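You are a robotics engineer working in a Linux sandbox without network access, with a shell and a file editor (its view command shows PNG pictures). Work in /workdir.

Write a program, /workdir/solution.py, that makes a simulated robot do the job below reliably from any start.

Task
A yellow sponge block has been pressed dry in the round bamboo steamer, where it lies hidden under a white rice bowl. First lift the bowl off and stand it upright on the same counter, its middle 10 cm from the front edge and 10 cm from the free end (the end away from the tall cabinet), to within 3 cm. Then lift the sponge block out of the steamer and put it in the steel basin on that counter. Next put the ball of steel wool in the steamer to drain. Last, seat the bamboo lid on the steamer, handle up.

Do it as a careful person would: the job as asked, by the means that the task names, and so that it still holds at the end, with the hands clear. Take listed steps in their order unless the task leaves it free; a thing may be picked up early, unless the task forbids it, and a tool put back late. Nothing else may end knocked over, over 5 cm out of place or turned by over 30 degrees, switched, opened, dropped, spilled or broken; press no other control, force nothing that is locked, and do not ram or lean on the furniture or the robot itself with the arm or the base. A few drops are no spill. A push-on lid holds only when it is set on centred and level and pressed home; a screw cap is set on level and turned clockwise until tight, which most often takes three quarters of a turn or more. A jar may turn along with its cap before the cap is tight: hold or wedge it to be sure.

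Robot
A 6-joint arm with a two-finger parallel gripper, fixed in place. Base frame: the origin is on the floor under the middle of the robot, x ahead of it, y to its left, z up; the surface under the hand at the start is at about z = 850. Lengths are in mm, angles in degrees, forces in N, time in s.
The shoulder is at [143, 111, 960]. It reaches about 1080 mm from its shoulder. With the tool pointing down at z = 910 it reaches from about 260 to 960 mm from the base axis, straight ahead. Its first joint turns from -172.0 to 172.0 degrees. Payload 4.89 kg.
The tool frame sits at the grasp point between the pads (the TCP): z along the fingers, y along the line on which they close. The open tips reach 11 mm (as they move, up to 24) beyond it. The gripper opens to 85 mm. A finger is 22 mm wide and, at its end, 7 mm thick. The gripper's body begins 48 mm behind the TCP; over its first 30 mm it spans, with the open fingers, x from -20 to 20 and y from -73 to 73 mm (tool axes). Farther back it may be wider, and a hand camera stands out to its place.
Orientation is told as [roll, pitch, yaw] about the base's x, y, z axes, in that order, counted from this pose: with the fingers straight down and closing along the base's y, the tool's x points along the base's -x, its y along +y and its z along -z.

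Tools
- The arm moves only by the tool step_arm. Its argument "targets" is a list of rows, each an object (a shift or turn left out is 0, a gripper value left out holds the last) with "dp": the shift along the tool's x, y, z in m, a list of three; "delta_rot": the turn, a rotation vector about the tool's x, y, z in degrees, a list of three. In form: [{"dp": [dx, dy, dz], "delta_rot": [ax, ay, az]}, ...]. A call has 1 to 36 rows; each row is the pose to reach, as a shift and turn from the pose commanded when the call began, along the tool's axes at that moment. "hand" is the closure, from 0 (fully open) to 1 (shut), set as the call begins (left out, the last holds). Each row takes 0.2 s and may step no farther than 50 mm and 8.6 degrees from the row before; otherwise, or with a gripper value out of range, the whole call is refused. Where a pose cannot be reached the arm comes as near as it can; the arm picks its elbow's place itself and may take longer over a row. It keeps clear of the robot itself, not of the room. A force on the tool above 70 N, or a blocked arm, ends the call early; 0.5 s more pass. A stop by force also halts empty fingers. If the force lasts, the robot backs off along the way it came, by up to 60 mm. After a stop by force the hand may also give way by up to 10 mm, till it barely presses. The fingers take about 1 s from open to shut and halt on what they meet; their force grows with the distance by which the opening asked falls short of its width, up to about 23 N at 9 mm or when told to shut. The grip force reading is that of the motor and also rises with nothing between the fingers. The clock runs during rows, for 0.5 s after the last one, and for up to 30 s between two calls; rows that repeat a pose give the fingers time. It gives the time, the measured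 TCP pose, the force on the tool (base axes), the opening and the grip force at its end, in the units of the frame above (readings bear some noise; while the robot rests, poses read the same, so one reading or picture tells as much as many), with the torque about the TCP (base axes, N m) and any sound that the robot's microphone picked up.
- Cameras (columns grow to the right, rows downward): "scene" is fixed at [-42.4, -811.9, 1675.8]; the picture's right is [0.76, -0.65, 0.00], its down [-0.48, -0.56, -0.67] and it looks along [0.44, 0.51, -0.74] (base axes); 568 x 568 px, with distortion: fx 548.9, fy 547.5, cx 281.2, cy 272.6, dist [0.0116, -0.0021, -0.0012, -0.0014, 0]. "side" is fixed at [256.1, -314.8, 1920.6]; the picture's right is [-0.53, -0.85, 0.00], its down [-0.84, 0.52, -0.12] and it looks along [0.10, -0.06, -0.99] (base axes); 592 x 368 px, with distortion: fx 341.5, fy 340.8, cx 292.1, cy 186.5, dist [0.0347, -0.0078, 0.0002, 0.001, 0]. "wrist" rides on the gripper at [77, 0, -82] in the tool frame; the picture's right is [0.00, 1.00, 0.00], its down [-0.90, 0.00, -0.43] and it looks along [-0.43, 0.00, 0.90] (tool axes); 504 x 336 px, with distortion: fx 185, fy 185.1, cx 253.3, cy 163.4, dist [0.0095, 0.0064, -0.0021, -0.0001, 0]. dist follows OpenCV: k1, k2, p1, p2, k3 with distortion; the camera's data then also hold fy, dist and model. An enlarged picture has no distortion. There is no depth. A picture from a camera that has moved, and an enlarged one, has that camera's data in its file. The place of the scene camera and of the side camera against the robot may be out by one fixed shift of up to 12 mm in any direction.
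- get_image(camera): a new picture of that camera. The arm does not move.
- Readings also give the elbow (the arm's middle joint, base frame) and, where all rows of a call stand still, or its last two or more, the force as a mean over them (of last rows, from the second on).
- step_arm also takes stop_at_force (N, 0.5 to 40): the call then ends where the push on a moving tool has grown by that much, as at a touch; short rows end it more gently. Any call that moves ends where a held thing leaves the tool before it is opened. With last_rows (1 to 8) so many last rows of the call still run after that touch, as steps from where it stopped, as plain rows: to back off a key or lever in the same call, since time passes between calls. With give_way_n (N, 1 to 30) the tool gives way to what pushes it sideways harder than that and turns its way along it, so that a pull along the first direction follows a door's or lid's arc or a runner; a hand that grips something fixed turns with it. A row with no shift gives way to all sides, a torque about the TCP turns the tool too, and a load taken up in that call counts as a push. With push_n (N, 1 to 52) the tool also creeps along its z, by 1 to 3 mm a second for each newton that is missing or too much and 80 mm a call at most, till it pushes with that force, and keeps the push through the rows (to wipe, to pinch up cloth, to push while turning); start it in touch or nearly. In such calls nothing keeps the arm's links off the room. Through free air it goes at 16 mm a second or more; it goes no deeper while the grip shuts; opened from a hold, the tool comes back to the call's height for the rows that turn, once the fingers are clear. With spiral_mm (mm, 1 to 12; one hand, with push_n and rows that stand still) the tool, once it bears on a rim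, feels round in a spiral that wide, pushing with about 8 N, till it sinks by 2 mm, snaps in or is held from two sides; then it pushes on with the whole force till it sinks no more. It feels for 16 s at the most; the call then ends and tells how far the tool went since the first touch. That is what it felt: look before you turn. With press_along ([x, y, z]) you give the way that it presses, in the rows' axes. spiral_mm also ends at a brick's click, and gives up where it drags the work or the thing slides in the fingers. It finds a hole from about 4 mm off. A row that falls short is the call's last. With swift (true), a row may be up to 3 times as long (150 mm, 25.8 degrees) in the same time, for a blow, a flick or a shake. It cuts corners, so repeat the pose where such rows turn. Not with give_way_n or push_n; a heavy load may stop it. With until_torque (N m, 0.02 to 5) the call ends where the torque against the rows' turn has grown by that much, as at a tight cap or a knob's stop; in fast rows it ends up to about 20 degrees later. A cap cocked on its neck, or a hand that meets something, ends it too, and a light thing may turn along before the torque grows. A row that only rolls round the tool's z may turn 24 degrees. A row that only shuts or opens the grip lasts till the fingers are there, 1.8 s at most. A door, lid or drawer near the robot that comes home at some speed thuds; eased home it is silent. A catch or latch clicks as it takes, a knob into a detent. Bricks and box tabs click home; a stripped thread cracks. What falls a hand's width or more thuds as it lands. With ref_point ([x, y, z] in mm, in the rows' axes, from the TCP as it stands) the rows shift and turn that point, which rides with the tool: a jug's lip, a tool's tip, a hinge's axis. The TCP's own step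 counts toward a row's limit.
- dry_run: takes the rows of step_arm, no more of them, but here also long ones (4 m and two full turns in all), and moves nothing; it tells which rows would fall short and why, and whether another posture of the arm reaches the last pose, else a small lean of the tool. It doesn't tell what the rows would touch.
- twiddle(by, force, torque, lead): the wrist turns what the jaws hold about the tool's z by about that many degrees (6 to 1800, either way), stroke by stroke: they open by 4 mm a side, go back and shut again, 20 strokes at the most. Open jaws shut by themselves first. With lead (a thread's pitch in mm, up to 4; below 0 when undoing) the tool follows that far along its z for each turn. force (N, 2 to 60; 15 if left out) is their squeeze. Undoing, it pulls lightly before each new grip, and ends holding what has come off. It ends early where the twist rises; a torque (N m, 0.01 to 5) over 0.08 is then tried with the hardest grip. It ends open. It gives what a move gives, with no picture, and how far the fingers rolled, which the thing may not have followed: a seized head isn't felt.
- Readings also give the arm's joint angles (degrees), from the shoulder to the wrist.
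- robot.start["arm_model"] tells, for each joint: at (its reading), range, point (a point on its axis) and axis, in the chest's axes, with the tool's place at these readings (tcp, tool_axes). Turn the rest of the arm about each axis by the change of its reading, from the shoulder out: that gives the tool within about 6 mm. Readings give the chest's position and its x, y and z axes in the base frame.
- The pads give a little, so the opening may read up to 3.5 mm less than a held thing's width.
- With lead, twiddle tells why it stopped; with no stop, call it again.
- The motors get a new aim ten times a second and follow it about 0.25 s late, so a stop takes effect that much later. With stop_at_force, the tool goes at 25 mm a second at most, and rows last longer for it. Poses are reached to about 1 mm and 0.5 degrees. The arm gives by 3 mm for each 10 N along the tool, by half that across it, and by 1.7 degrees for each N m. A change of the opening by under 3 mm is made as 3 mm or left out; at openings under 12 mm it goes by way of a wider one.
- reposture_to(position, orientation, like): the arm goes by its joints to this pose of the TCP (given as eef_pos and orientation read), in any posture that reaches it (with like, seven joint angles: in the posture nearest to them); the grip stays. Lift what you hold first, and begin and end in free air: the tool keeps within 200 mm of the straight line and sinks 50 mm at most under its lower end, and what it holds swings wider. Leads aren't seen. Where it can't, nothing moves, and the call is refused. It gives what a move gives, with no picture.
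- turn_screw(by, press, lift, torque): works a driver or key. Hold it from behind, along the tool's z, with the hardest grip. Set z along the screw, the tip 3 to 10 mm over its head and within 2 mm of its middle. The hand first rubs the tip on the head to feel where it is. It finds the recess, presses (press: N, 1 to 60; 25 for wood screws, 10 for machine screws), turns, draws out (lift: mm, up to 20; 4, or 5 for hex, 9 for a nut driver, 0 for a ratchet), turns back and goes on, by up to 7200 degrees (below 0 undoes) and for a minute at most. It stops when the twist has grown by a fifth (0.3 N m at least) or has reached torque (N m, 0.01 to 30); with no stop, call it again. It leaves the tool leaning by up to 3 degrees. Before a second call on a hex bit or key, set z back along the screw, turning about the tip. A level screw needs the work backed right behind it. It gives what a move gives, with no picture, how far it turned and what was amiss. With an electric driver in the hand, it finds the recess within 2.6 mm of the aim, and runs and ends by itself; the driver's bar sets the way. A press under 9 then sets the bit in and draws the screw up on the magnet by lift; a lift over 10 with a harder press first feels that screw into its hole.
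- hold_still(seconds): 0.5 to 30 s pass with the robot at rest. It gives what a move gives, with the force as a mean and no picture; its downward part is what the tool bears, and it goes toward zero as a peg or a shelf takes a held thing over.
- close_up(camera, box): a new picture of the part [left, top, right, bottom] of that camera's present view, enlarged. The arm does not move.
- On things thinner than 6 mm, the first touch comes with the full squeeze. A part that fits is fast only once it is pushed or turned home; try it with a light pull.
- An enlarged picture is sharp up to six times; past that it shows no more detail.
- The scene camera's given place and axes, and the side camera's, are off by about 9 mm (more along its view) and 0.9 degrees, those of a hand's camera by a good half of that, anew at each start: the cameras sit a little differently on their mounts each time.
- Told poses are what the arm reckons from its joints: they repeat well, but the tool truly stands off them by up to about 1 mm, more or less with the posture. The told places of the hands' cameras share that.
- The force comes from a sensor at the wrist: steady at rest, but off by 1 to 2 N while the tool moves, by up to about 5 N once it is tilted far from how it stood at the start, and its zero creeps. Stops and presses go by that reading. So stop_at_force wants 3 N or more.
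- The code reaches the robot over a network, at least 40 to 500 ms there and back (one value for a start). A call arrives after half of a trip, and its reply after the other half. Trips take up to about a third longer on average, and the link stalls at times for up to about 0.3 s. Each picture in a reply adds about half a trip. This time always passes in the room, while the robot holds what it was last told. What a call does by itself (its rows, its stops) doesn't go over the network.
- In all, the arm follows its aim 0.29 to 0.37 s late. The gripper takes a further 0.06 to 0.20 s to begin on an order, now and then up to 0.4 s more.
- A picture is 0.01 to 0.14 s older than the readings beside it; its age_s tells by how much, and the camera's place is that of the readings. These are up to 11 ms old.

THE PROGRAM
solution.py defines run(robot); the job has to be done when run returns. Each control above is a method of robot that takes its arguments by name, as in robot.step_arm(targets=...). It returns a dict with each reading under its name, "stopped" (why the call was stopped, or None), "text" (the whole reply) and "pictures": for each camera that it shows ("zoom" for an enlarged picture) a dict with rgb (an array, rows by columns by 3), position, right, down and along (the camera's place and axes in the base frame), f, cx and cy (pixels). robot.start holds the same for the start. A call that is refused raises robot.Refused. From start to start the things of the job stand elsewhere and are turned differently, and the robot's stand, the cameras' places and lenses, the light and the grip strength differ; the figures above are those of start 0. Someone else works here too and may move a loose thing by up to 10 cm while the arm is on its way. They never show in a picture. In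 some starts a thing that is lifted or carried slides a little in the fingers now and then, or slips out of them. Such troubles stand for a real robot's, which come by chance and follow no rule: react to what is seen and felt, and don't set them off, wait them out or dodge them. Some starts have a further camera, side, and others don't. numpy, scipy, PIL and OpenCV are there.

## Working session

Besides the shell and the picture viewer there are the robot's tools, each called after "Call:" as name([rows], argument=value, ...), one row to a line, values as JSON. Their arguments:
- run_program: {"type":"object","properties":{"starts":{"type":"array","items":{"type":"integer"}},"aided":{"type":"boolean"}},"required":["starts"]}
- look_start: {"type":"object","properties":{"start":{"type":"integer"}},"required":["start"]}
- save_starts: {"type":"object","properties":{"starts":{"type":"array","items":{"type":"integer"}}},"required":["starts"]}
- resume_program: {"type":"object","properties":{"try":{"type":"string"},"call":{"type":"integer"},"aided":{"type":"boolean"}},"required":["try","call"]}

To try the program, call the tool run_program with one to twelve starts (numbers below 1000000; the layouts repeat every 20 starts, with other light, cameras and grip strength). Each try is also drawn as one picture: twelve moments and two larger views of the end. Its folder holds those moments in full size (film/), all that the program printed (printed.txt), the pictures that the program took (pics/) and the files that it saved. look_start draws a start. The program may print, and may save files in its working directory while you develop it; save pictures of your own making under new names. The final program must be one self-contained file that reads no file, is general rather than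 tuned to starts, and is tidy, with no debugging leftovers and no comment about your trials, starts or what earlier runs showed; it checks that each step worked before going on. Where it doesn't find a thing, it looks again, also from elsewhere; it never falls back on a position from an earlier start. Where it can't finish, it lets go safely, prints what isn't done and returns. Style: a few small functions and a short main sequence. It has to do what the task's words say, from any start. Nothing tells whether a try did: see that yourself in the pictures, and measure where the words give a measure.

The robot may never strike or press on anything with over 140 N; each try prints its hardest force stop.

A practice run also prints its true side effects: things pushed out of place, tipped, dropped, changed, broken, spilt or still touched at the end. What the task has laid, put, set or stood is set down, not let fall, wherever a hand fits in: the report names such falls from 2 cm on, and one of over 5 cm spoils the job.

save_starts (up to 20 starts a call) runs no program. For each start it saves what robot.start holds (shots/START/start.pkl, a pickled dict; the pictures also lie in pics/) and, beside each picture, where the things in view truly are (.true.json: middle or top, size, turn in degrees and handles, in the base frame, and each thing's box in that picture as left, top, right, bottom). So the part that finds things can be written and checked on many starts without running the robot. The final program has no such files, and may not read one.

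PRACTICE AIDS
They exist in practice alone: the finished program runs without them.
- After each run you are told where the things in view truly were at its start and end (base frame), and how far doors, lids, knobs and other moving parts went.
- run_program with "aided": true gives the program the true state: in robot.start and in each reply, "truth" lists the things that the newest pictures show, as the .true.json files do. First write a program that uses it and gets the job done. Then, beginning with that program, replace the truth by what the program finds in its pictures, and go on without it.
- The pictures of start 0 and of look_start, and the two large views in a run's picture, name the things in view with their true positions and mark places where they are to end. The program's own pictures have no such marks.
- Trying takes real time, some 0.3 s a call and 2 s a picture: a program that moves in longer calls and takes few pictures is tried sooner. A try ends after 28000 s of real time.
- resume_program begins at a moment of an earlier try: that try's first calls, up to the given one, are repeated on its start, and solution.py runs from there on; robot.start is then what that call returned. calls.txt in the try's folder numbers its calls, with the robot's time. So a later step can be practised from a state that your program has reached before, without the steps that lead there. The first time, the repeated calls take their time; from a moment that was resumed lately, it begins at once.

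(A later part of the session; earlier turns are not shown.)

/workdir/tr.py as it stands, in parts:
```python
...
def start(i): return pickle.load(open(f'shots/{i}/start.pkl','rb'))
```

Call:
run_program(starts=[0], aided=true)

```text
start 0: the program ran to its end; ended at 12 s after 14 calls; force stops 0; side effects: none; picture: runs/002_start0/film.png
truly, at the start (base frame, mm): white rice bowl middle [370.0, -281.0, 924.0], turned 135.0 degrees; top of the drawer unit top [441.0, -436.0, 850.0], turned 135.0 degrees; sponge middle [370.0, -281.0, 882.0]; steel basin middle [349.0, -528.0, 877.0], turned 135.0 degrees; steel scourer middle [495.0, -723.0, 865.0]; bamboo steamer middle [370.0, -281.0, 886.0], turned 135.0 degrees; steamer lid middle [612.0, -456.0, 876.0], turned 13.0 degrees; kettle lid middle [746.0, -117.0, 1065.0], turned to -0.0 degrees (shut 0.0, open 82.0); kettle switch middle [641.0, -86.0, 888.0], turned to 0.0 degrees (shut 0.0, open 14.0); kettle middle [726.0, -137.0, 964.0], turned -135.0 degrees; kettle base middle [748.0, -115.0, 861.0], turned -135.0 degrees; kettle base plug middle [875.0, -423.0, 1100.0], turned -135.0 degrees; kettle base cord middle [853.0, -351.0, 906.0]
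truly, at the end (base frame, mm): white rice bowl middle [370.0, -281.0, 924.0], turned 135.0 degrees; top of the drawer unit top [441.0, -436.0, 850.0], turned 135.0 degrees; sponge middle [370.0, -281.0, 882.0]; steel basin middle [349.0, -528.0, 877.0], turned 135.0 degrees; steel scourer middle [495.0, -723.0, 865.0]; bamboo steamer middle [370.0, -281.0, 886.0], turned 135.0 degrees; steamer lid middle [602.0, -535.0, 876.0], turned 13.0 degrees; top drawer unit drawer middle [390.0, -383.0, 741.0], slid to 0.0 (shut 0.0, open 495.0)
truly, parts that move: kettle lid turns from 0 (shut) to 82 (open) degrees: -0 at the start, -0 to -0 on the way, -0 at the end; kettle switch turns from 0 (shut) to 14 (open) degrees: 0 at the start, 0 to 0 on the way, 0 at the end; top drawer unit drawer slides from 0 (shut) to 495 (open) mm: 0 at the start, 0 to 0 on the way, 0 at the end; second drawer unit drawer slides from 0 (shut) to 495 (open) mm: 0 at the start, 0 to 0 on the way, 0 at the end
0.0064, -0.0021, -0.0001,  0.    ]), 'model': 'radial', 'age_s': 0.041, 'rgb': (336, 504, 3)}
go [ 370. -281. 1030.] -> [369.7, -280.6, 1030.1] [-0.2, -0.1, -45.1] None [-0.1, -0.2, 0.3] 85.2 [-60.8, -11.1, 0.0, 116.7, 105.6, 90.1, -15.7] []
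st taken
{'position': array([ 315.2, -226.2, 1111.1]), 'right': array([ 0.7088,  0.7054, -0.0042]), 'down': array([ 0.6375, -0.638 ,  0.4319]), 'along': array([ 0.3019, -0.3089, -0.9019]), 'f': 185.0, 'cx': 253.3, 'cy': 163.4, 'fy': 185.1, 'dist': array([ 0.0095,  0.0064, -0.0021, -0.0001,  0.    ]), 'model': 'radial', 'age_s': 0.03, 'rgb': (336, 504, 3)}
stz 1.45 times; it has an f, cx and cy of its own
{'position': array([ 315.3, -226.6, 1111.2]), 'right': array([ 0.7088,  0.7054, -0.0039]), 'down': array([ 0.6375, -0.6382,  0.4316]), 'along': array([ 0.3019, -0.3085, -0.9021]), 'f': 269.0, 'cx': 249.5, 'cy': 205.7, 'age_s': 0.017, 'rgb': (332, 504, 3)}
go [ 612. -456. 1030.] -> [612.1, -455.9, 1030.0] [-0.2, 0.2, -45.2] None [0.2, 0.2, -0.4] 85.2 [-50.3, 30.5, 0.0, 67.4, 97.8, 90.2, -5.1] []
go [ 612. -456.  960.] -> [612.1, -456.6, 959.8] [-0.1, 0.0, -45.1] None [0.1, 0.3, 0.0] 85.2 [-50.3, 32.6, 0.0, 74.6, 107.2, 90.1, -5.2] []
lid taken
{'position': array([ 557.6, -402.1, 1041. ]), 'right': array([ 0.7089,  0.7053, -0.0031]), 'down': array([ 0.6375, -0.6389,  0.4306]), 'along': array([ 0.3016, -0.3073, -0.9025]), 'f': 185.0, 'cx': 253.3, 'cy': 163.4, 'fy': 185.1, 'dist': array([ 0.0095,  0.0064, -0.0021, -0.0001,  0.    ]), 'model': 'radial', 'age_s': 0.033, 'rgb': (336, 504, 3)}
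lidz 3.02 times; it has an f, cx and cy of its own
{'position': array([ 557.6, -402.1, 1041.1]), 'right': array([ 0.7089,  0.7053, -0.0032]), 'down': array([ 0.6374, -0.6388,  0.4308]), 'along': array([ 0.3018, -0.3075, -0.9024]), 'f': 558.9, 'cx': 246.7, 'cy': 190.7, 'age_s': 0.02, 'rgb': (332, 504, 3)}
go [ 612. -456. 1030.] -> [612.3, -456.0, 1029.8] [-0.1, -0.1, -45.1] None [0.4, 0.2, -0.2] 85.2 [-50.3, 30.4, 0.0, 67.6, 98.1, 90.1, -5.2] []
go [ 445. -673. 1030.] -> [444.6, -673.3, 1030.1] [0.0, 0.0, -45.1] None [0.5, 0.0, 0.2] 85.2 [-70.2, 39.8, 0.0, 52.4, 92.1, 90.0, -25.1] []
wool taken
{'position': array([ 390.2, -619. , 1111. ]), 'right': array([ 0.7091,  0.7051, -0.0025]), 'down': array([ 0.6371, -0.6392,  0.4308]), 'along': array([ 0.3021, -0.307 , -0.9025]), 'f': 185.0, 'cx': 253.3, 'cy': 163.4, 'fy': 185.1, 'dist': array([ 0.0095,  0.0064, -0.0021, -0.0001,  0.    ]), 'model': 'radial', 'age_s': 0.026, 'rgb': (336, 504, 3)}
```

```bash
cd /workdir; ls -R runs/002_start0; head -c 3500 runs/002_start0/printed.txt; cat runs/002_start0/calls.txt; cat > mont.py <<'E'
import sys,cv2,numpy as np
def mont(ims,out,cols=3,names=None):
    H=max(i.shape[0] for i in ims);W=max(i.shape[1] for i in ims)
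    ims=[cv2.copyMakeBorder(np.ascontiguousarray(i),0,H-i.shape[0],0,W-i.shape[1],0) for i in ims]
    if names:
        for i,n in zip(ims,names): cv2.putText(i,str(n),(4,16),0,.5,(0,255,255),1)
    while len(ims)%cols: ims.append(ims[0]*0)
    cv2.imwrite(out,np.vstack([np.hstack(ims[k:k+cols]) for k in range(0,len(ims),cols)]))
if __name__=='__main__':
    fs=sys.argv[3:]; mont([cv2.imread(f) for f in fs],sys.argv[1],int(sys.argv[2]),['/'.join(f.split('/')[-3::2]) for f in fs])
E
python3 mont.py pics/a.png 3 runs/002_start0/pics/*.png
```

```text
runs/002_start0:
calls.txt
film
film.png
out.pkl
pics
printed.txt
solution.py

runs/002_start0/film:
00_0s.png
01_0s.png
02_7s.png
03_7s.png
04_7s.png
05_7s.png
06_12s.png
07_12s.png
08_12s.png
09_12s.png
10_12s.png
11_12s.png

runs/002_start0/pics:
000_scene.json
000_scene.png
000_side.json
000_side.png
000_wrist.json
000_wrist.png
001_zoom.json
001_zoom.png
002_zoom.json
002_zoom.png
004_wrist.json
004_wrist.png
006_wrist.json
006_wrist.png
007_zoom.json
007_zoom.png
011_wrist.json
011_wrist.png
012_zoom.json
012_zoom.png
015_wrist.json
015_wrist.png
dict_keys(['white rice bowl', 'top of the drawer unit', 'sponge', 'steel basin', 'steel scourer', 'bamboo steamer', 'steamer lid', 'kettle lid', 'kettle switch', 'kettle', 'kettle base', 'kettle base plug', 'kettle base cord'])
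sc_st 4.36 times; it has an f, cx and cy of its own
{'position': array([ -42.4, -811.9, 1675.8]), 'right': array([ 0.7583, -0.6519,  0.    ]), 'down': array([-0.4847, -0.5638, -0.6687]), 'along': array([ 0.436 ,  0.5071, -0.7435]), 'f': 2392.2, 'cx': 397.9, 'cy': 185.9, 'age_s': 0.026, 'rgb': (568, 568, 3)}
sc_lid 4.72 times; it has an f, cx and cy of its own
{'position': array([ -42.4, -811.9, 1675.8]), 'right': array([ 0.7583, -0.6519,  0.    ]), 'down': array([-0.4847, -0.5638, -0.6687]), 'along': array([ 0.436 ,  0.5071, -0.7435]), 'f': 2590.9, 'cx': -324.1, 'cy': 201.3, 'age_s': 0.046, 'rgb': (568, 568, 3)}
go [ 400. -400. 1200.] -> [399.8, -400.2, 1200.2] [0.1, 0.0, -45.3] None [0.5, 0.4, 0.1] 85.2 [-64.5, 2.7, 0.0, 78.9, 81.6, 89.9, -19.2] []
clock: 2.4
eef_pos: [399.8, -400.2, 1200.2]
orientation: [0.1, 0.0, -45.3]
contact_force: [0.5, 0.4, 0.1]
ft_torque: [-0.06, 0.08, 0.0]
width: 85.2
finger_force: 0.1
joint angles: [-64.5, 2.7, 0.0, 78.9, 81.6, 89.9, -19.2]
elbow: [75.0, -15.0, 1385.0]
joints allow a turn about the tool's z of: [190.0, -150.0]
chest position: [0.0, -0.1, 960.1]
chest axes: [[1.0, -0.0001, 0.0], [0.0001, 1.0, 0.0001], [0.0, -0.0001, 1.0]]
over taken
{'position': array([ 345.4, -346. , 1281.2]), 'right': array([ 0.7099,  0.7043, -0.0023]), 'down': array([ 0.6362, -0.6399,  0.431 ]), 'along': array([ 0.3021, -0.3074, -0.9024]), 'f': 185.0, 'cx': 253.3, 'cy': 163.4, 'fy': 185.1, 'dist': array([ 0.0095,  0.0064, -0.0021, -0.0001,  0.    ]), 'model': 'radial', 'age_s': 0.041, 'rgb': (336, 504, 3)}
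go [ 370. -281. 1030.] -> [369.7, -280.6, 1030.1] [-0.2, -0.1, -45.1] None [-0.1, -0.2, 0.3] 85.2 [-60.8, -11.1, 0.0, 116.7, 105.6, 90.1, -15.7] []
st taken
{'position': array([ 315.2, -226.2, 1111.1]), 'right': array([ 0.7088,  0.7054, -0.0042]), 'down': array([ 0.6375, -0.638 ,  0.4319]), 'along': array([ 0.3019, -0.3089, -0.9019]), 'f': 185.0, 'cx': 253.3, 'cy': 163.4, 'fy': 185.1, 'dist': array([ 0.0095,  0.0064, -0.0021, -0.0001,  0.    ]), 'model': 'radial', 'age_s': 0.03, 'rgb': (336, 504, 3)}
stz 1.45 times; it has an f, cx and cy of its own
{'position': array([ 315.3, -226.6, 1111.2]), 'right': array([ 0.7088,  0.7054, -0.0039]), 'down': array([ 0.6375, -0.6382,  0.4316]), 'along': array([ 0.3019, -0.3085, -0.9021]), 'f': 269.0, 'cx': 249.5, 'cy': 205.7, 'age_s': 0.017, 'rgb': (332, 504, 3)}
go [ 612. -456. 1030.] -> [612.1, -455.9, 1030.0] [-0.2, 0.2, -45.2] None [0.2, 0.2, -0.4] 85.2 [-50.3, 30.5, 0.0, 67.4, 97.8, 90.2, -5.1] []
go [ 612. -456.  960.] -> [612.1, -456.6, 959.8] [-0.1, 0.0, -45.1] None [0.1, 0.3, 0.0] 85.2 [-50.3, 32.6, 0.0, 74.6, 107.2, 90.1, -5.2] []
lid taken
{'position': array([ 557.6, -402.1, 1041. ]), 'right': array([ 0.7089,  0.7053, -0.0031]), 'down': array([ 0.6375, -0.6389,  0.4306]), 'along': array([ 0.3016, -0.3073, -0.9025]), 'f': 185.0, 'cx': 253.3, 'cy': 163.4, 'fy': 185.1, 'dist': array([ 0.0095,  0.0064, -0.0021, -0.0001,  0.    ]), 'model': 'radial', 'age_s': 0.033, 'rgb': (336, 504, 3)}
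lidz 3.02 times; it has an f, cx and cy of its own
{'position': array([ 557.6, -402.1, 1041.1]), 'right': array([ 0.7089,  0.7053, -0.0032]), 'down': array([ 0.6374, -0.6388,  0.4308]), 'along': array([ 0.3018, -0.3075, -0.9024]), 'f': 558.9, 'cx': 246.7, 'cy': 190.7, 'ag1 0.1 s close_up
2 0.3 s close_up
3 2.4 s step_arm
4 2.5 s get_image
5 4.3 s step_arm
6 4.5 s get_image
7 4.7 s close_up
8 7.0 s step_arm
9 8.1 s step_arm
10 8.3 s get_image
11 8.5 s close_up
12 9.7 s step_arm
13 11.9 s step_arm
14 12.0 s get_image
```

View /workdir/pics/a.png

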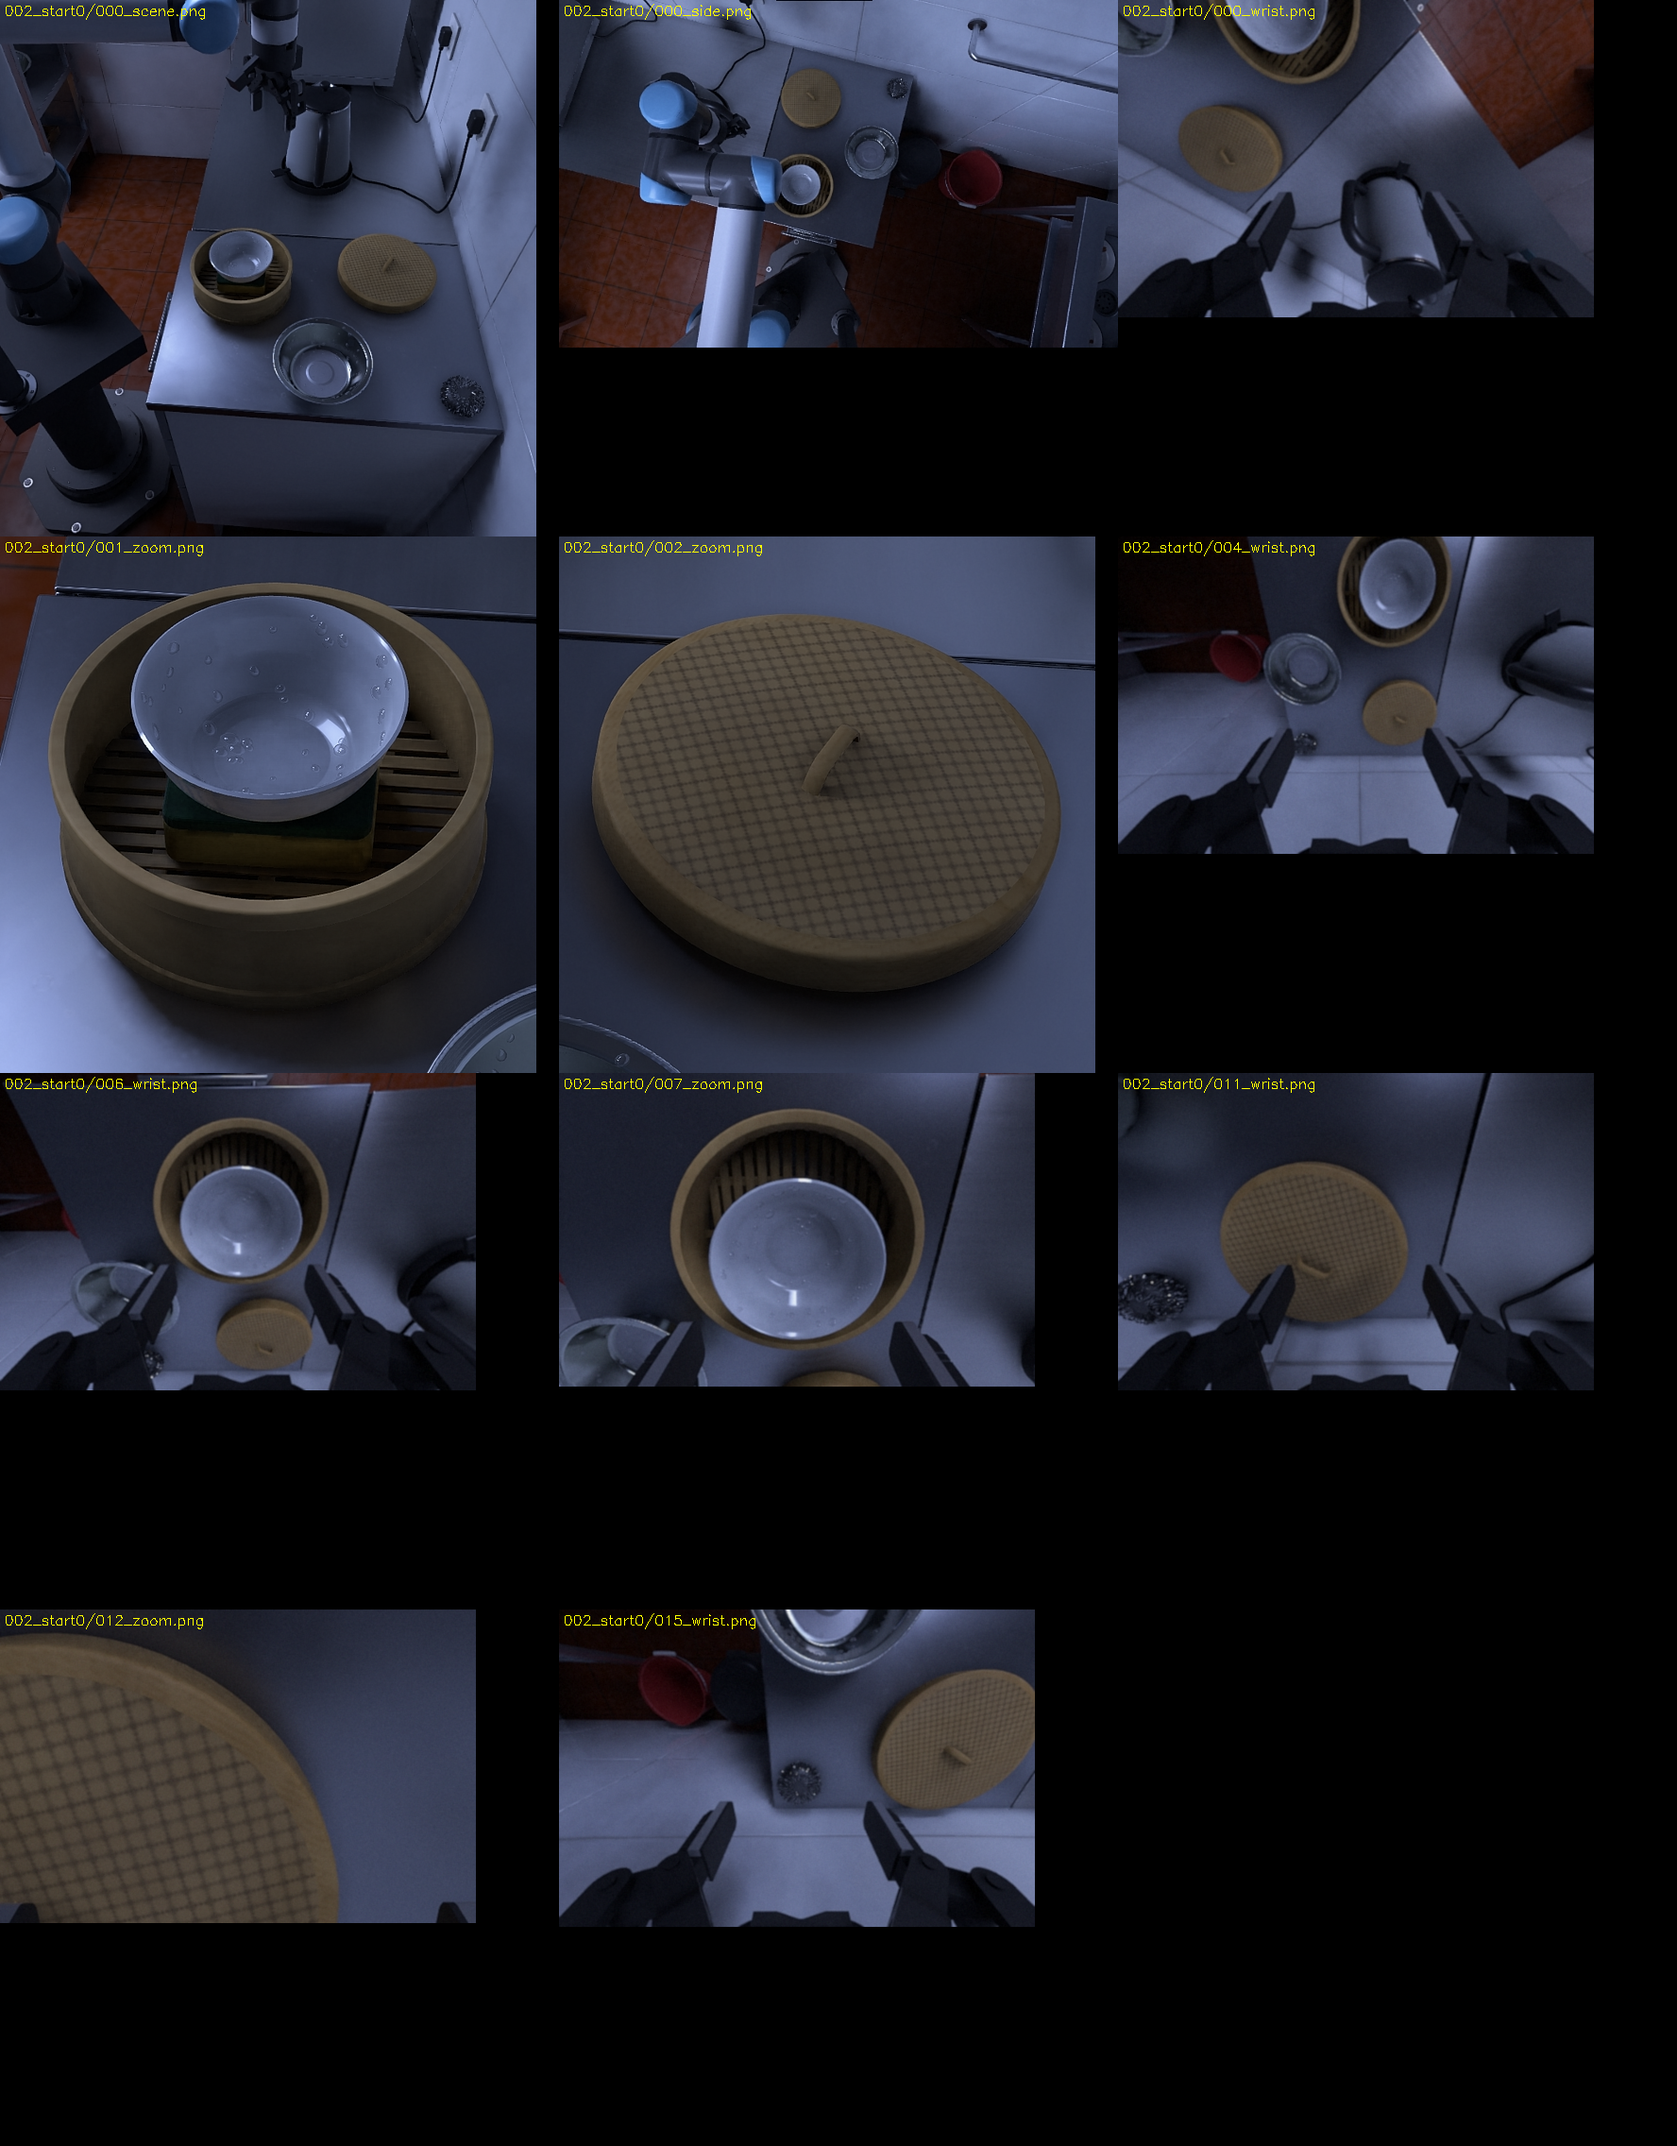

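```bash
cd /workdir; cat > motion.py <<'E'
import numpy as np, cv2, pickle
from scipy.spatial.transform import Rotation as Rot
R0=np.diag([-1.,1,-1]); UP=np.array([0,0,1.])
def rot_of(r): return Rot.from_euler('xyz',r['orientation'],degrees=True).as_matrix()@R0
def unit(a): return np.array([np.cos(np.radians(a)),np.sin(np.radians(a)),0])
def tool(yaw,lean=0,toward=0): return (Rot.from_rotvec(np.cross(UP,unit(toward))*lean,degrees=True)*Rot.from_euler('z',yaw,degrees=True)).as_matrix()@R0
class Arm:
    def __init__(s,robot):
        s.robot=robot; s.r=robot.start; s.out={}; s.T={}; s.upd(robot.start)
    def upd(s,r):
        for t in r.get('truth') or []: s.T[t['name']]=t
    @property
    def p(s): return np.array(s.r['eef_pos'],float)
    @property
    def R(s): return rot_of(s.r)
    def log(s,n):
        r=s.r; print(n,'->',r['eef_pos'],r['orientation'],r['stopped'],'F',r['contact_force'],r['ft_torque'],'w',r['width'],r['finger_force'],'j',r['joint angles'][0],r['joint angles'][-1],[k+':'+str(r[k]) for k in r if 'sound' in k or 'heard' in k])
    def go(s,p,R=None,step=40,**kw):
        p=np.array(p,float); R=s.R if R is None else R
        dp=s.R.T@(p-s.p); rv=Rot.from_matrix(s.R.T@R).as_rotvec(degrees=True)
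        n=int(min(36,max(1,np.ceil(np.linalg.norm(dp)/step),np.ceil(np.linalg.norm(rv)/8))))
        rows=[dict(dp=(dp*k/n/1000).tolist(),delta_rot=(rv*k/n).tolist()) for k in range(1,n+1)]
        s.r=s.robot.step_arm(targets=rows,**kw); s.log(f'go {np.round(p)}')
        return s.r
    def grip(s,w,n=4):
        s.r=s.robot.step_arm(targets=[dict(dp=[0,0,0])]*n,hand=float(np.clip(1-w/85,0,1))); s.log(f'grip {w}')
    def snap(s,n,cam='wrist',box=None,show=None):
        r=s.robot.get_image(camera=cam) if box is None else s.robot.close_up(camera=cam,box=box)
        s.upd(r); p=list(r['pictures'].values())[0]; p=dict(p,truth=r.get('truth'),reading={k:s.r[k] for k in ('eef_pos','orientation','width')}); s.out[n]=p
        if show: print('   ',n,{k:v for k,v in s.T[show].items() if k not in('box','name')})
        return p
    def zoom(s,n,P,half,show=None):
        c=s.robot.start['pictures']['scene']; d=np.array(P)-c['position']; z=d@c['along']
        u=c['cx']+c['f']*d@c['right']/z; v=c['cy']+c['f']*d@c['down']/z; h=half*c['f']/z
        return s.snap(n,'scene',[int(max(0,u-h)),int(max(0,v-h)),int(min(568,u+h)),int(min(568,v+h))],show)
    def at(s,n): return np.array(s.T[n]['centre'],float)
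E
cat motion.py > solution.py; cat >> solution.py <<'E'
def run(robot):
    a=Arm(robot)
    try: job(a)
    finally: pickle.dump(a.out,open('out.pkl','wb'))
def job(a):
    B='white rice bowl'
    c=np.array(a.T['top of the drawer unit']['top']); goal=c+200*unit(135)+114*unit(225)
    a.go([a.p[0],a.p[1],max(a.p[2],1170)])
    b=a.at(B); a.go([b[0],b[1],1170],tool(-45)); a.go([b[0],b[1],1050],tool(-45)); a.snap('bowl',show=B)
    b=a.at(B); side=225; lean=25; R=tool(-45,lean,side)
    rim=b+26.5*UP+58*unit(side); g=rim+R[:,2]*2
    a.grip(40)
    a.go(g-60*R[:,2],R); a.snap('pre'); a.go(g,R,stop_at_force=6); a.zoom('z0',b,130,B)
    a.grip(0); a.zoom('z1',b,130,B)
    a.go(a.p+45*UP,step=15); a.zoom('z2',b+45*UP,130,B); a.snap('held',show=B)
    off=a.p-a.at(B)
    a.go([*(goal+off)[:2],a.p[2]],step=25); a.zoom('z3',goal+100*UP,130,B)
    a.go(goal+off+(26.5+15)*UP,step=20)
    a.go(goal+off+(26.5-10)*UP,step=3,stop_at_force=4); a.zoom('z4',goal+30*UP,130,B)
    a.grip(36); a.go(a.p-60*a.R[:,2],step=20); a.zoom('z5',goal+30*UP,130,B)
    a.go([*a.p[:2],1030],tool(-45),hand=0)
    S='sponge'; s=a.at(S); a.go([*s[:2],1030]); a.snap('sp',show=S)
    s=a.at(S); k=np.array(a.T[S]['corners']); e=k[1]-k[0]; 
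    if np.linalg.norm(e)<75: e=k[2]-k[1]
    yaw=(np.degrees(np.arctan2(e[1],e[0]))+135)%180-135
    a.go([*s[:2],950],tool(yaw)); a.snap('sp2',show=S); a.go([*s[:2],890],tool(yaw),stop_at_force=6); a.grip(0); a.zoom('z6',s,130,S)
    a.go(a.p+75*UP,step=20); a.snap('spheld',show=S)
    N='steel basin'; n=a.at(N); a.go([*n[:2],a.p[2]],step=25); a.snap('spheld2',show=N); n=a.at(N)
    a.go([*n[:2],900],step=20); a.go([*n[:2],860],step=3,stop_at_force=4); a.zoom('z7',n,130,S)
    a.grip(75); a.go([*n[:2],1030]); a.snap('basin',show=S)
    W='steel scourer'; w=a.at(W); R=tool(-45,20,135)
    a.go(w-170*R[:,2],R,hand=0); a.snap('wool',show=W); w=a.at(W); w[2]=877
    a.go(w-50*R[:,2],R); a.snap('wool2',show=W); a.go(w,R,stop_at_force=6); a.grip(0); a.zoom('z8',w,130,W)
    a.go(a.p-30*R[:,2]+60*UP,step=20); a.snap('wheld',show=W)
    M='bamboo steamer'; m=a.at(M); a.go([*m[:2],a.p[2]],step=25); a.snap('wheld2',show=M); m=a.at(M)
    a.go([*m[:2],920],step=20); a.go([*m[:2],880],step=3,stop_at_force=4); a.zoom('z9',m,130,W)
    a.grip(85); a.go([*a.p[:2],1030]); a.go([*m[:2],1030],tool(-45)); a.snap('st',show=W)
    L='steamer lid'; l=a.at(L); a.go([*l[:2],1030]); a.snap('lid',show=L); l=a.at(L)
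    yaw=(a.T[L]['yaw']+135)%180-135
    a.go([*l[:2],950],tool(yaw)); a.snap('lid2',show=L)
E
```

```text
(no output)
```

Call:
run_program(starts=[0], aided=true)

```text
start 0: the program ran to its end; ended at 83 s after 62 calls; force stops 0; side effects: none; picture: runs/003_start0/film.png
truly, at the start (base frame, mm): white rice bowl middle [370.0, -281.0, 924.0], turned 135.0 degrees; top of the drawer unit top [441.0, -436.0, 850.0], turned 135.0 degrees; sponge middle [370.0, -281.0, 882.0]; steel basin middle [349.0, -528.0, 877.0], turned 135.0 degrees; steel scourer middle [495.0, -723.0, 865.0]; bamboo steamer middle [370.0, -281.0, 886.0], turned 135.0 degrees; steamer lid middle [612.0, -456.0, 876.0], turned 13.0 degrees; kettle lid middle [746.0, -117.0, 1065.0], turned to -0.0 degrees (shut 0.0, open 82.0); kettle switch middle [641.0, -86.0, 888.0], turned to 0.0 degrees (shut 0.0, open 14.0); kettle middle [726.0, -137.0, 964.0], turned -135.0 degrees; kettle base middle [748.0, -115.0, 861.0], turned -135.0 degrees; kettle base plug middle [875.0, -423.0, 1100.0], turned -135.0 degrees; kettle base cord middle [853.0, -351.0, 906.0]
truly, at the end (base frame, mm): white rice bowl middle [220.0, -373.0, 877.0], turned 136.0 degrees; top of the drawer unit top [441.0, -436.0, 850.0], turned 135.0 degrees; sponge middle [349.0, -528.0, 872.0]; steel basin middle [349.0, -528.0, 877.0], turned 135.0 degrees; steel scourer middle [370.0, -280.0, 881.0]; bamboo steamer middle [370.0, -281.0, 886.0], turned 135.0 degrees; steamer lid middle [612.0, -456.0, 876.0], turned 13.0 degrees; kettle base cord middle [853.0, -351.0, 906.0]; kettle base plug middle [875.0, -423.0, 1100.0], turned -135.0 degrees; top drawer unit drawer middle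 [390.0, -383.0, 741.0], slid to 0.0 (shut 0.0, open 495.0); kettle middle [726.0, -137.0, 964.0], turned -135.0 degrees; kettle base middle [748.0, -115.0, 861.0], turned -135.0 degrees; kettle lid middle [746.0, -117.0, 1065.0], turned to -0.0 degrees (shut 0.0, open 82.0); second drawer unit drawer middle [390.0, -383.0, 606.0], slid to 0.0 (shut 0.0, open 495.0)
truly, parts that move: kettle lid turns from 0 (shut) to 82 (open) degrees: -0 at the start, -0 to -0 on the way, -0 at the end; kettle switch turns from 0 (shut) to 14 (open) degrees: 0 at the start, 0 to 0 on the way, 0 at the end; top drawer unit drawer slides from 0 (shut) to 495 (open) mm: 0 at the start, 0 to 0 on the way, 0 at the end; second drawer unit drawer slides from 0 (shut) to 495 (open) mm: 0 at the start, 0 to 0 on the way, 0 at the end; third drawer unit drawer slides from 0 (shut) to 495 (open) mm: 0 at the start, 0 to 0 on the way, 0 at the end
4.0, 864.0], 'corners': [[508.0, -751.0, 859.0], [523.0, -741.0, 861.0], [486.0, -697.0, 862.0], [468.0, -708.0, 868.0]], 'top_z': 882.0}
go [ 488. -716.  967.] -> [488.4, -716.7, 964.8] [0.1, -20.3, -45.1] None F [0.2, 0.2, -0.5] [-0.06, 0.02, 0.0] w 15.5 21.2 j -70.9 -24.5 []
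    wheld {'centre': [489.0, -718.0, 946.0], 'corners': [[500.0, -746.0, 942.0], [516.0, -735.0, 941.0], [480.0, -691.0, 941.0], [462.0, -702.0, 946.0]], 'top_z': 962.0}
go [ 370. -281.  965.] -> [371.0, -279.9, 965.7] [0.0, -20.1, -45.1] None F [0.6, -0.5, -0.1] [0.06, 0.09, 0.01] w 15.5 21.3 j -64.8 -18.6 []
    wheld2 {'centre': [370.0, -281.0, 886.0], 'size': [200.0, 200.0, 71.0], 'yaw': 135.0, 'tilt': 0, 'foot_top_z': [850.0, 921.0]}
go [ 370. -281.  920.] -> [370.5, -281.4, 920.2] [0.0, -20.1, -45.1] None F [-0.2, -0.7, 0.2] [0.08, -0.01, 0.05] w 15.5 21.8 j -65.0 -18.8 []
go [ 370. -281.  880.] -> [369.8, -281.0, 899.4] [0.0, -20.1, -45.1] stopped in row 10: the force on the tool changed by as much as was asked; the commanded pose now lies on the row's line, as far along as the tool got F [0.3, -0.2, 1.8] [0.03, 0.01, 0.03] w 16.0 22.1 j -65.1 -18.9 []
    z9 {'centre': [371.0, -282.0, 882.0], 'corners': [[382.0, -310.0, 877.0], [398.0, -299.0, 878.0], [361.0, -255.0, 878.0], [343.0, -267.0, 883.0]], 'top_z': 898.0}
grip 85 -> [369.8, -281.2, 898.7] [0.0, -20.1, -45.1] None F [0.5, -0.7, 0.4] [0.09, 0.09, 0.03] w 85.2 0.0 j -65.1 -18.9 []
go [ 370. -281. 1030.] -> [369.2, -280.5, 1030.2] [0.0, -20.1, -45.1] None F [0.1, 0.1, -0.2] [-0.04, 0.02, 0.0] w 85.2 0.1 j -65.1 -18.9 []
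go [ 370. -281. 1030.] -> [370.0, -281.6, 1030.3] [-0.1, -0.1, -45.1] None F [0.1, 0.7, 0.1] [-0.08, 0.05, -0.01] w 85.2 0.1 j -60.8 -15.8 []
    st {'centre': [370.0, -280.0, 881.0], 'corners': [[342.0, -293.0, 885.0], [382.0, -308.0, 880.0], [397.0, -273.0, 880.0], [358.0, -254.0, 883.0]], 'top_z': 897.0}
go [ 612. -456. 1030.] -> [613.1, -456.0, 1029.1] [-0.1, 0.2, -45.1] None F [-0.4, 0.2, 0.0] [-0.03, -0.07, 0.0] w 85.2 0.0 j -50.2 -5.1 []
    lid {'centre': [612.0, -456.0, 876.0], 'size': [200.0, 200.0, 51.0], 'yaw': 13.0, 'tilt': 0, 'foot_top_z': [850.0, 901.0], 'handles': [[612.0, -456.0, 900.0]]}
go [ 612. -456.  950.] -> [611.5, -456.1, 950.8] [-0.2, -0.3, 13.0] None F [0.0, -0.4, 0.2] [0.05, 0.02, 0.0] w 85.2 0.0 j -50.4 -63.5 []
    lid2 {'centre': [612.0, -456.0, 876.0], 'size': [200.0, 200.0, 51.0], 'yaw': 13.0, 'tilt': 0, 'foot_top_z': [850.0, 901.0], 'handles': [[612.0, -456.0, 900.0]]}
```

```bash
cd /workdir; head -48 runs/003_start0/printed.txt | cut -c1-230 | sed 's/the force on the tool changed by as much as was asked; the commanded pose now lies on the row.s line, as far along as the tool got//'; cat > show.py <<'E'
import sys,pickle,cv2,numpy as np
from mont import mont
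o=pickle.load(open(sys.argv[1]+'/out.pkl','rb')); ks=sys.argv[3:] or list(o)
def br(im):
    im=im[:,:,::-1].astype(np.float32); im=(255*(im/255)**0.7).astype(np.uint8)
    return cv2.resize(im,None,fx=400/im.shape[1],fy=400/im.shape[1],interpolation=cv2.INTER_AREA)
mont([br(o[k]['rgb']) for k in ks],'pics/a.png',int(sys.argv[2]),ks)
E
python3 show.py runs/003_start0 4 z0 z1 z2 z4 z6 z7 z8 z9 held sp spheld2 wool wheld st lid lid2
```

```text
go [ 530. -183. 1170.] -> [530.0, -183.5, 1170.2] [0.0, -0.1, 0.1] None F [0.2, 0.4, -0.5] [-0.06, 0.03, 0.0] w 85.2 0.0 j -36.7 -36.8 []
go [ 370. -281. 1170.] -> [369.8, -280.7, 1169.8] [0.1, -0.1, -45.2] None F [0.4, 0.5, -0.4] [-0.07, 0.06, 0.0] w 85.2 0.0 j -61.0 -15.8 []
go [ 370. -281. 1050.] -> [369.4, -280.6, 1051.1] [0.1, 0.1, -44.7] None F [0.1, 0.1, 0.6] [-0.01, 0.02, 0.0] w 85.2 0.0 j -60.9 -16.2 []
    bowl {'centre': [370.0, -281.0, 924.0], 'size': [122.0, 122.0, 53.0], 'yaw': 135.0, 'tilt': 0, 'foot_top_z': [898.0, 951.0]}
grip 40 -> [369.7, -280.6, 1049.9] [0.0, 0.1, -44.7] None F [-0.2, 0.2, 0.5] [-0.02, -0.03, 0.0] w 39.5 0.0 j -60.9 -16.2 []
go [ 312. -339. 1003.] -> [311.1, -340.1, 1003.4] [24.9, -0.2, -45.0] None F [-0.5, -0.2, 1.2] [-0.07, -0.02, -0.01] w 39.5 0.0 j -83.9 -41.7 []
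go [ 330. -321.  949.] -> [330.0, -320.5, 949.2] [24.8, 0.0, -45.0] None F [-1.1, 0.2, 1.3] [-0.11, -0.11, -0.04] w 39.5 0.1 j -81.0 -38.7 []
    z0 {'centre': [370.0, -281.0, 924.0], 'size': [122.0, 122.0, 53.0], 'yaw': 135.0, 'tilt': 0, 'foot_top_z': [898.0, 951.0]}
grip 0 -> [329.7, -320.6, 948.4] [24.7, 0.0, -45.0] None F [-0.6, 0.2, 1.4] [-0.17, 0.03, -0.03] w 5.2 22.0 j -80.9 -38.5 []
    z1 {'centre': [371.0, -279.0, 928.0], 'size': [122.0, 122.0, 53.0], 'yaw': 135.0, 'tilt': 4, 'foot_top_z': [898.0, 959.0]}
go [ 330. -321.  993.] -> [329.6, -320.9, 993.7] [24.9, 0.4, -45.1] None F [-0.3, 0.4, -0.7] [-0.17, 0.04, -0.03] w 5.2 21.1 j -81.0 -38.5 []
    z2 {'centre': [371.0, -279.0, 974.0], 'size': [122.0, 122.0, 53.0], 'yaw': 135.0, 'tilt': 4, 'foot_top_z': [943.0, 1005.0]}
    held {'centre': [371.0, -279.0, 974.0], 'size': [122.0, 122.0, 53.0], 'yaw': 135.0, 'tilt': 4, 'foot_top_z': [943.0, 1005.0]}
go [ 178. -417.  994.] -> [177.5, -417.8, 993.4] [24.9, 0.4, -45.1] None F [-0.8, 0.9, -0.2] [-0.26, 0.0, -0.07] w 5.2 21.2 j -100.4 -57.8 []
    z3 {'centre': [219.0, -376.0, 974.0], 'size': [122.0, 122.0, 53.0], 'yaw': 135.0, 'tilt': 4, 'foot_top_z': [943.0, 1005.0]}
go [ 178. -417.  911.] -> [178.1, -416.9, 911.1] [24.9, 0.4, -45.1] None F [-0.3, 0.5, -0.2] [-0.2, 0.05, -0.02] w 5.2 21.5 j -100.3 -57.6 []
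go [ 178. -417.  886.] -> [177.7, -417.1, 897.8] [24.9, 0.4, -45.1] stopped in row 7:  F [-0.3, 0.3,
    z4 {'centre': [219.0, -375.0, 878.0], 'size': [122.0, 122.0, 53.0], 'yaw': 135.0, 'tilt': 4, 'foot_top_z': [847.0, 910.0]}
grip 36 -> [177.7, -417.0, 897.8] [24.9, 0.4, -45.1] None F [-0.3, 0.5, 1.1] [-0.14, -0.01, -0.02] w 36.0 0.0 j -100.4 -57.7 []
go [ 160. -435.  952.] -> [159.8, -435.1, 952.5] [24.8, 0.3, -45.1] None F [-0.9, 0.1, 1.0] [-0.08, -0.09, -0.04] w 36.0 0.0 j -102.1 -59.3 []
    z5 {'centre': [220.0, -373.0, 877.0], 'size': [122.0, 122.0, 53.0], 'yaw': 136.0, 'tilt': 0, 'foot_top_z': [850.0, 903.0]}
go [ 160. -435. 1030.] -> [160.0, -434.7, 1030.1] [0.3, -0.3, -45.2] None F [-0.1, -0.1, -0.3] [0.02, -0.01, 0.02] w 85.2 0.0 j -94.8 -49.6 []
go [ 370. -280. 1030.] -> [369.5, -279.4, 1029.0] [0.1, -0.2, -45.2] None F [0.1, 0.0, 0.0] [-0.01, 0.01, 0.0] w 85.2 0.0 j -60.9 -15.7 []
    sp {'centre': [370.0, -280.0, 882.0], 'corners': [[317.0, -270.0, 869.0], [381.0, -333.0, 895.0], [423.0, -290.0, 895.0], [359.0, -227.0, 895.0]], 'top_z': 898.0}
go [ 370. -280.  950.] -> [369.5, -280.4, 949.5] [0.2, 0.3, -44.5] None F [-0.1, -0.6, -0.3] [0.05, -0.01, 0.01] w 85.2 0.1 j -61.0 -16.5 []
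    sp2 {'centre': [370.0, -280.0, 882.0], 'corners': [[317.0, -270.0, 869.0], [381.0, -333.0, 895.0], [423.0, -290.0, 895.0], [359.0, -227.0, 895.0]], 'top_z': 898.0}
go [ 370. -280.  890.] -> [370.8, -279.6, 890.1] [-0.1, 0.1, -44.1] None F [-0.3, -0.2, -0.1] [0.03, -0.04, 0.01] w 85.2 0.1 j -60.6 -16.5 []
grip 0 -> [370.4, -280.5, 894.0] [-0.2, -0.1, -44.6] None F [-0.2, 0.6, 10.1] [0.03, -0.01, -0.01] w 26.5 20.3 j -60.6 -16.1 []
    z6 {'centre': [370.0, -281.0, 882.0], 'corners': [[319.0, -274.0, 870.0], [377.0, -331.0, 870.0], [421.0, -288.0, 870.0], [363.0, -230.0, 870.0]], 'top_z': 899.0}
go [ 370. -280.  969.] -> [369.8, -280.0, 965.6] [-0.2, 0.0, -44.6] None F [0.1, 0.3, -0.8] [-0.04, 0.01, 0.0] w 24.0 19.8 j -60.7 -16.1 []
    spheld {'centre': [369.0, -280.0, 948.0], 'corners': [[319.0, -276.0, 937.0], [374.0, -330.0, 936.0], [419.0, -285.0, 936.0], [364.0, -230.0, 937.0]], 'top_z': 966.0}
go [ 349. -528.  966.] -> [349.5, -528.4, 965.2] [-0.2, 0.0, -44.6] None F [0.4, 0.0, 0.1] [0.0, 0.06, -0.01] w 24.0 19.3 j -74.1 -29.5 []
    spheld2 {'centre': [349.0, -528.0, 877.0], 'size': [171.0, 171.0, 54.0], 'yaw': 135.0, 'tilt': 0, 'foot_top_z': [850.0, 904.0]}
go [ 349. -528.  900.] -> [350.1, -528.3, 899.8] [-0.2, 0.0, -44.6] None F [0.1, 0.1, 0.3] [-0.02, 0.01, 0.0] w 24.0 19.4 j -74.0 -29.4 []
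go [ 349. -528.  860.] -> [349.7, -528.0, 886.1] [-0.2, 0.0, -44.6] stopped in row 8:  F [0.1, -0.2,
    z7 {'centre': [349.0, -528.0, 871.0], 'corners': [[299.0, -517.0, 865.0], [355.0, -578.0, 859.0], [399.0, -534.0, 859.0], [343.0, -478.0, 859.0]], 'top_z': 888.0}
grip 75 -> [349.7, -527.9, 885.8] [-0.2, 0.0, -44.6] None F [0.7, -0.2, 0.1] [0.02, 0.09, 0.01] w 75.2 0.1 j -74.0 -29.5 []
go [ 349. -528. 1030.] -> [348.2, -527.7, 1030.4] [-0.3, 0.0, -44.6] None F [-0.1, 0.0, -0.4] [0.0, -0.02, 0.0] w 75.2 0.1 j -74.2 -29.6 []
    basin {'centre': [349.0, -528.0, 872.0], 'corners': [[296.0, -518.0, 884.0], [359.0, -581.0, 884.0], [402.0, -538.0, 860.0], [338.0, -475.0, 859.0]], 'top_z': 888.0}
go [ 454. -682. 1025.] -> [454.0, -681.3, 1025.3] [0.3, -20.0, -44.7] None F [-0.4, -0.6, 0.3] [0.06, -0.03, 0.05] w 85.2 0.1 j -72.7 -26.5 []
    wool {'centre': [495.0, -723.0, 865.0], 'corners': [[467.0, -736.0, 869.0], [507.0, -751.0, 864.0], [523.0, -715.0, 864.0], [483.0, -697.0, 867.0]], 'top_z': 881.0}
go [ 483. -711.  924.] -> [483.0, -711.5, 923.7] [-0.2, -20.0, -45.0] None F [0.7, -0.6, 0.3] [0.08, 0.12, 0.0] w 85.2 0.1 j -71.1 -24.7 []
    wool2 {'centre': [495.0, -723.0, 865.0], 'corners': [[467.0, -736.0, 869.0], [507.0, -751.0, 864.0], [523.0, -715.0, 864.0], [483.0, -697.0, 867.0]], 'top_z': 881.0}
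go [ 495. -723.  877.] -> [495.5, -723.6, 876.9] [-0.2, -20.1, -45.0] None F [0.3, 0.5, 0.2] [-0.07, 0.05, -0.01] w 85.2 0.0 j -70.5 -24.2 []
grip 0 -> [495.5, -723.0, 878.9] [0.1, -20.5, -45.1] None F [0.4, 0.2, 3.8] [-0.04, 0.03, 0.0] w 16.0 22.1 j -70.6 -24.1 []
    z8 {'centre': [496.0, -724.0, 864.0], 'corners': [[508.0, -751.0, 859.0], [523.0, -741.0, 861.0], [486.0, -697.0, 862.0], [468.0, -708.0, 868.0]], 'top_z': 882.0}
go [ 488. -716.  967.] -> [488.4, -716.7, 964.8] [0.1, -20.3, -45.1] None F [0.2, 0.2, -0.5] [-0.06, 0.02, 0.0] w 15.5 21.2 j -70.9 -24.5 []
    wheld {'centre': [489.0, -718.0, 946.0], 'corners': [[500.0, -746.0, 942.0], [516.0, -735.0, 941.0], [480.0, -691.0, 941.0], [462.0, -702.0, 946.0]], 'top_z': 962.0}
```

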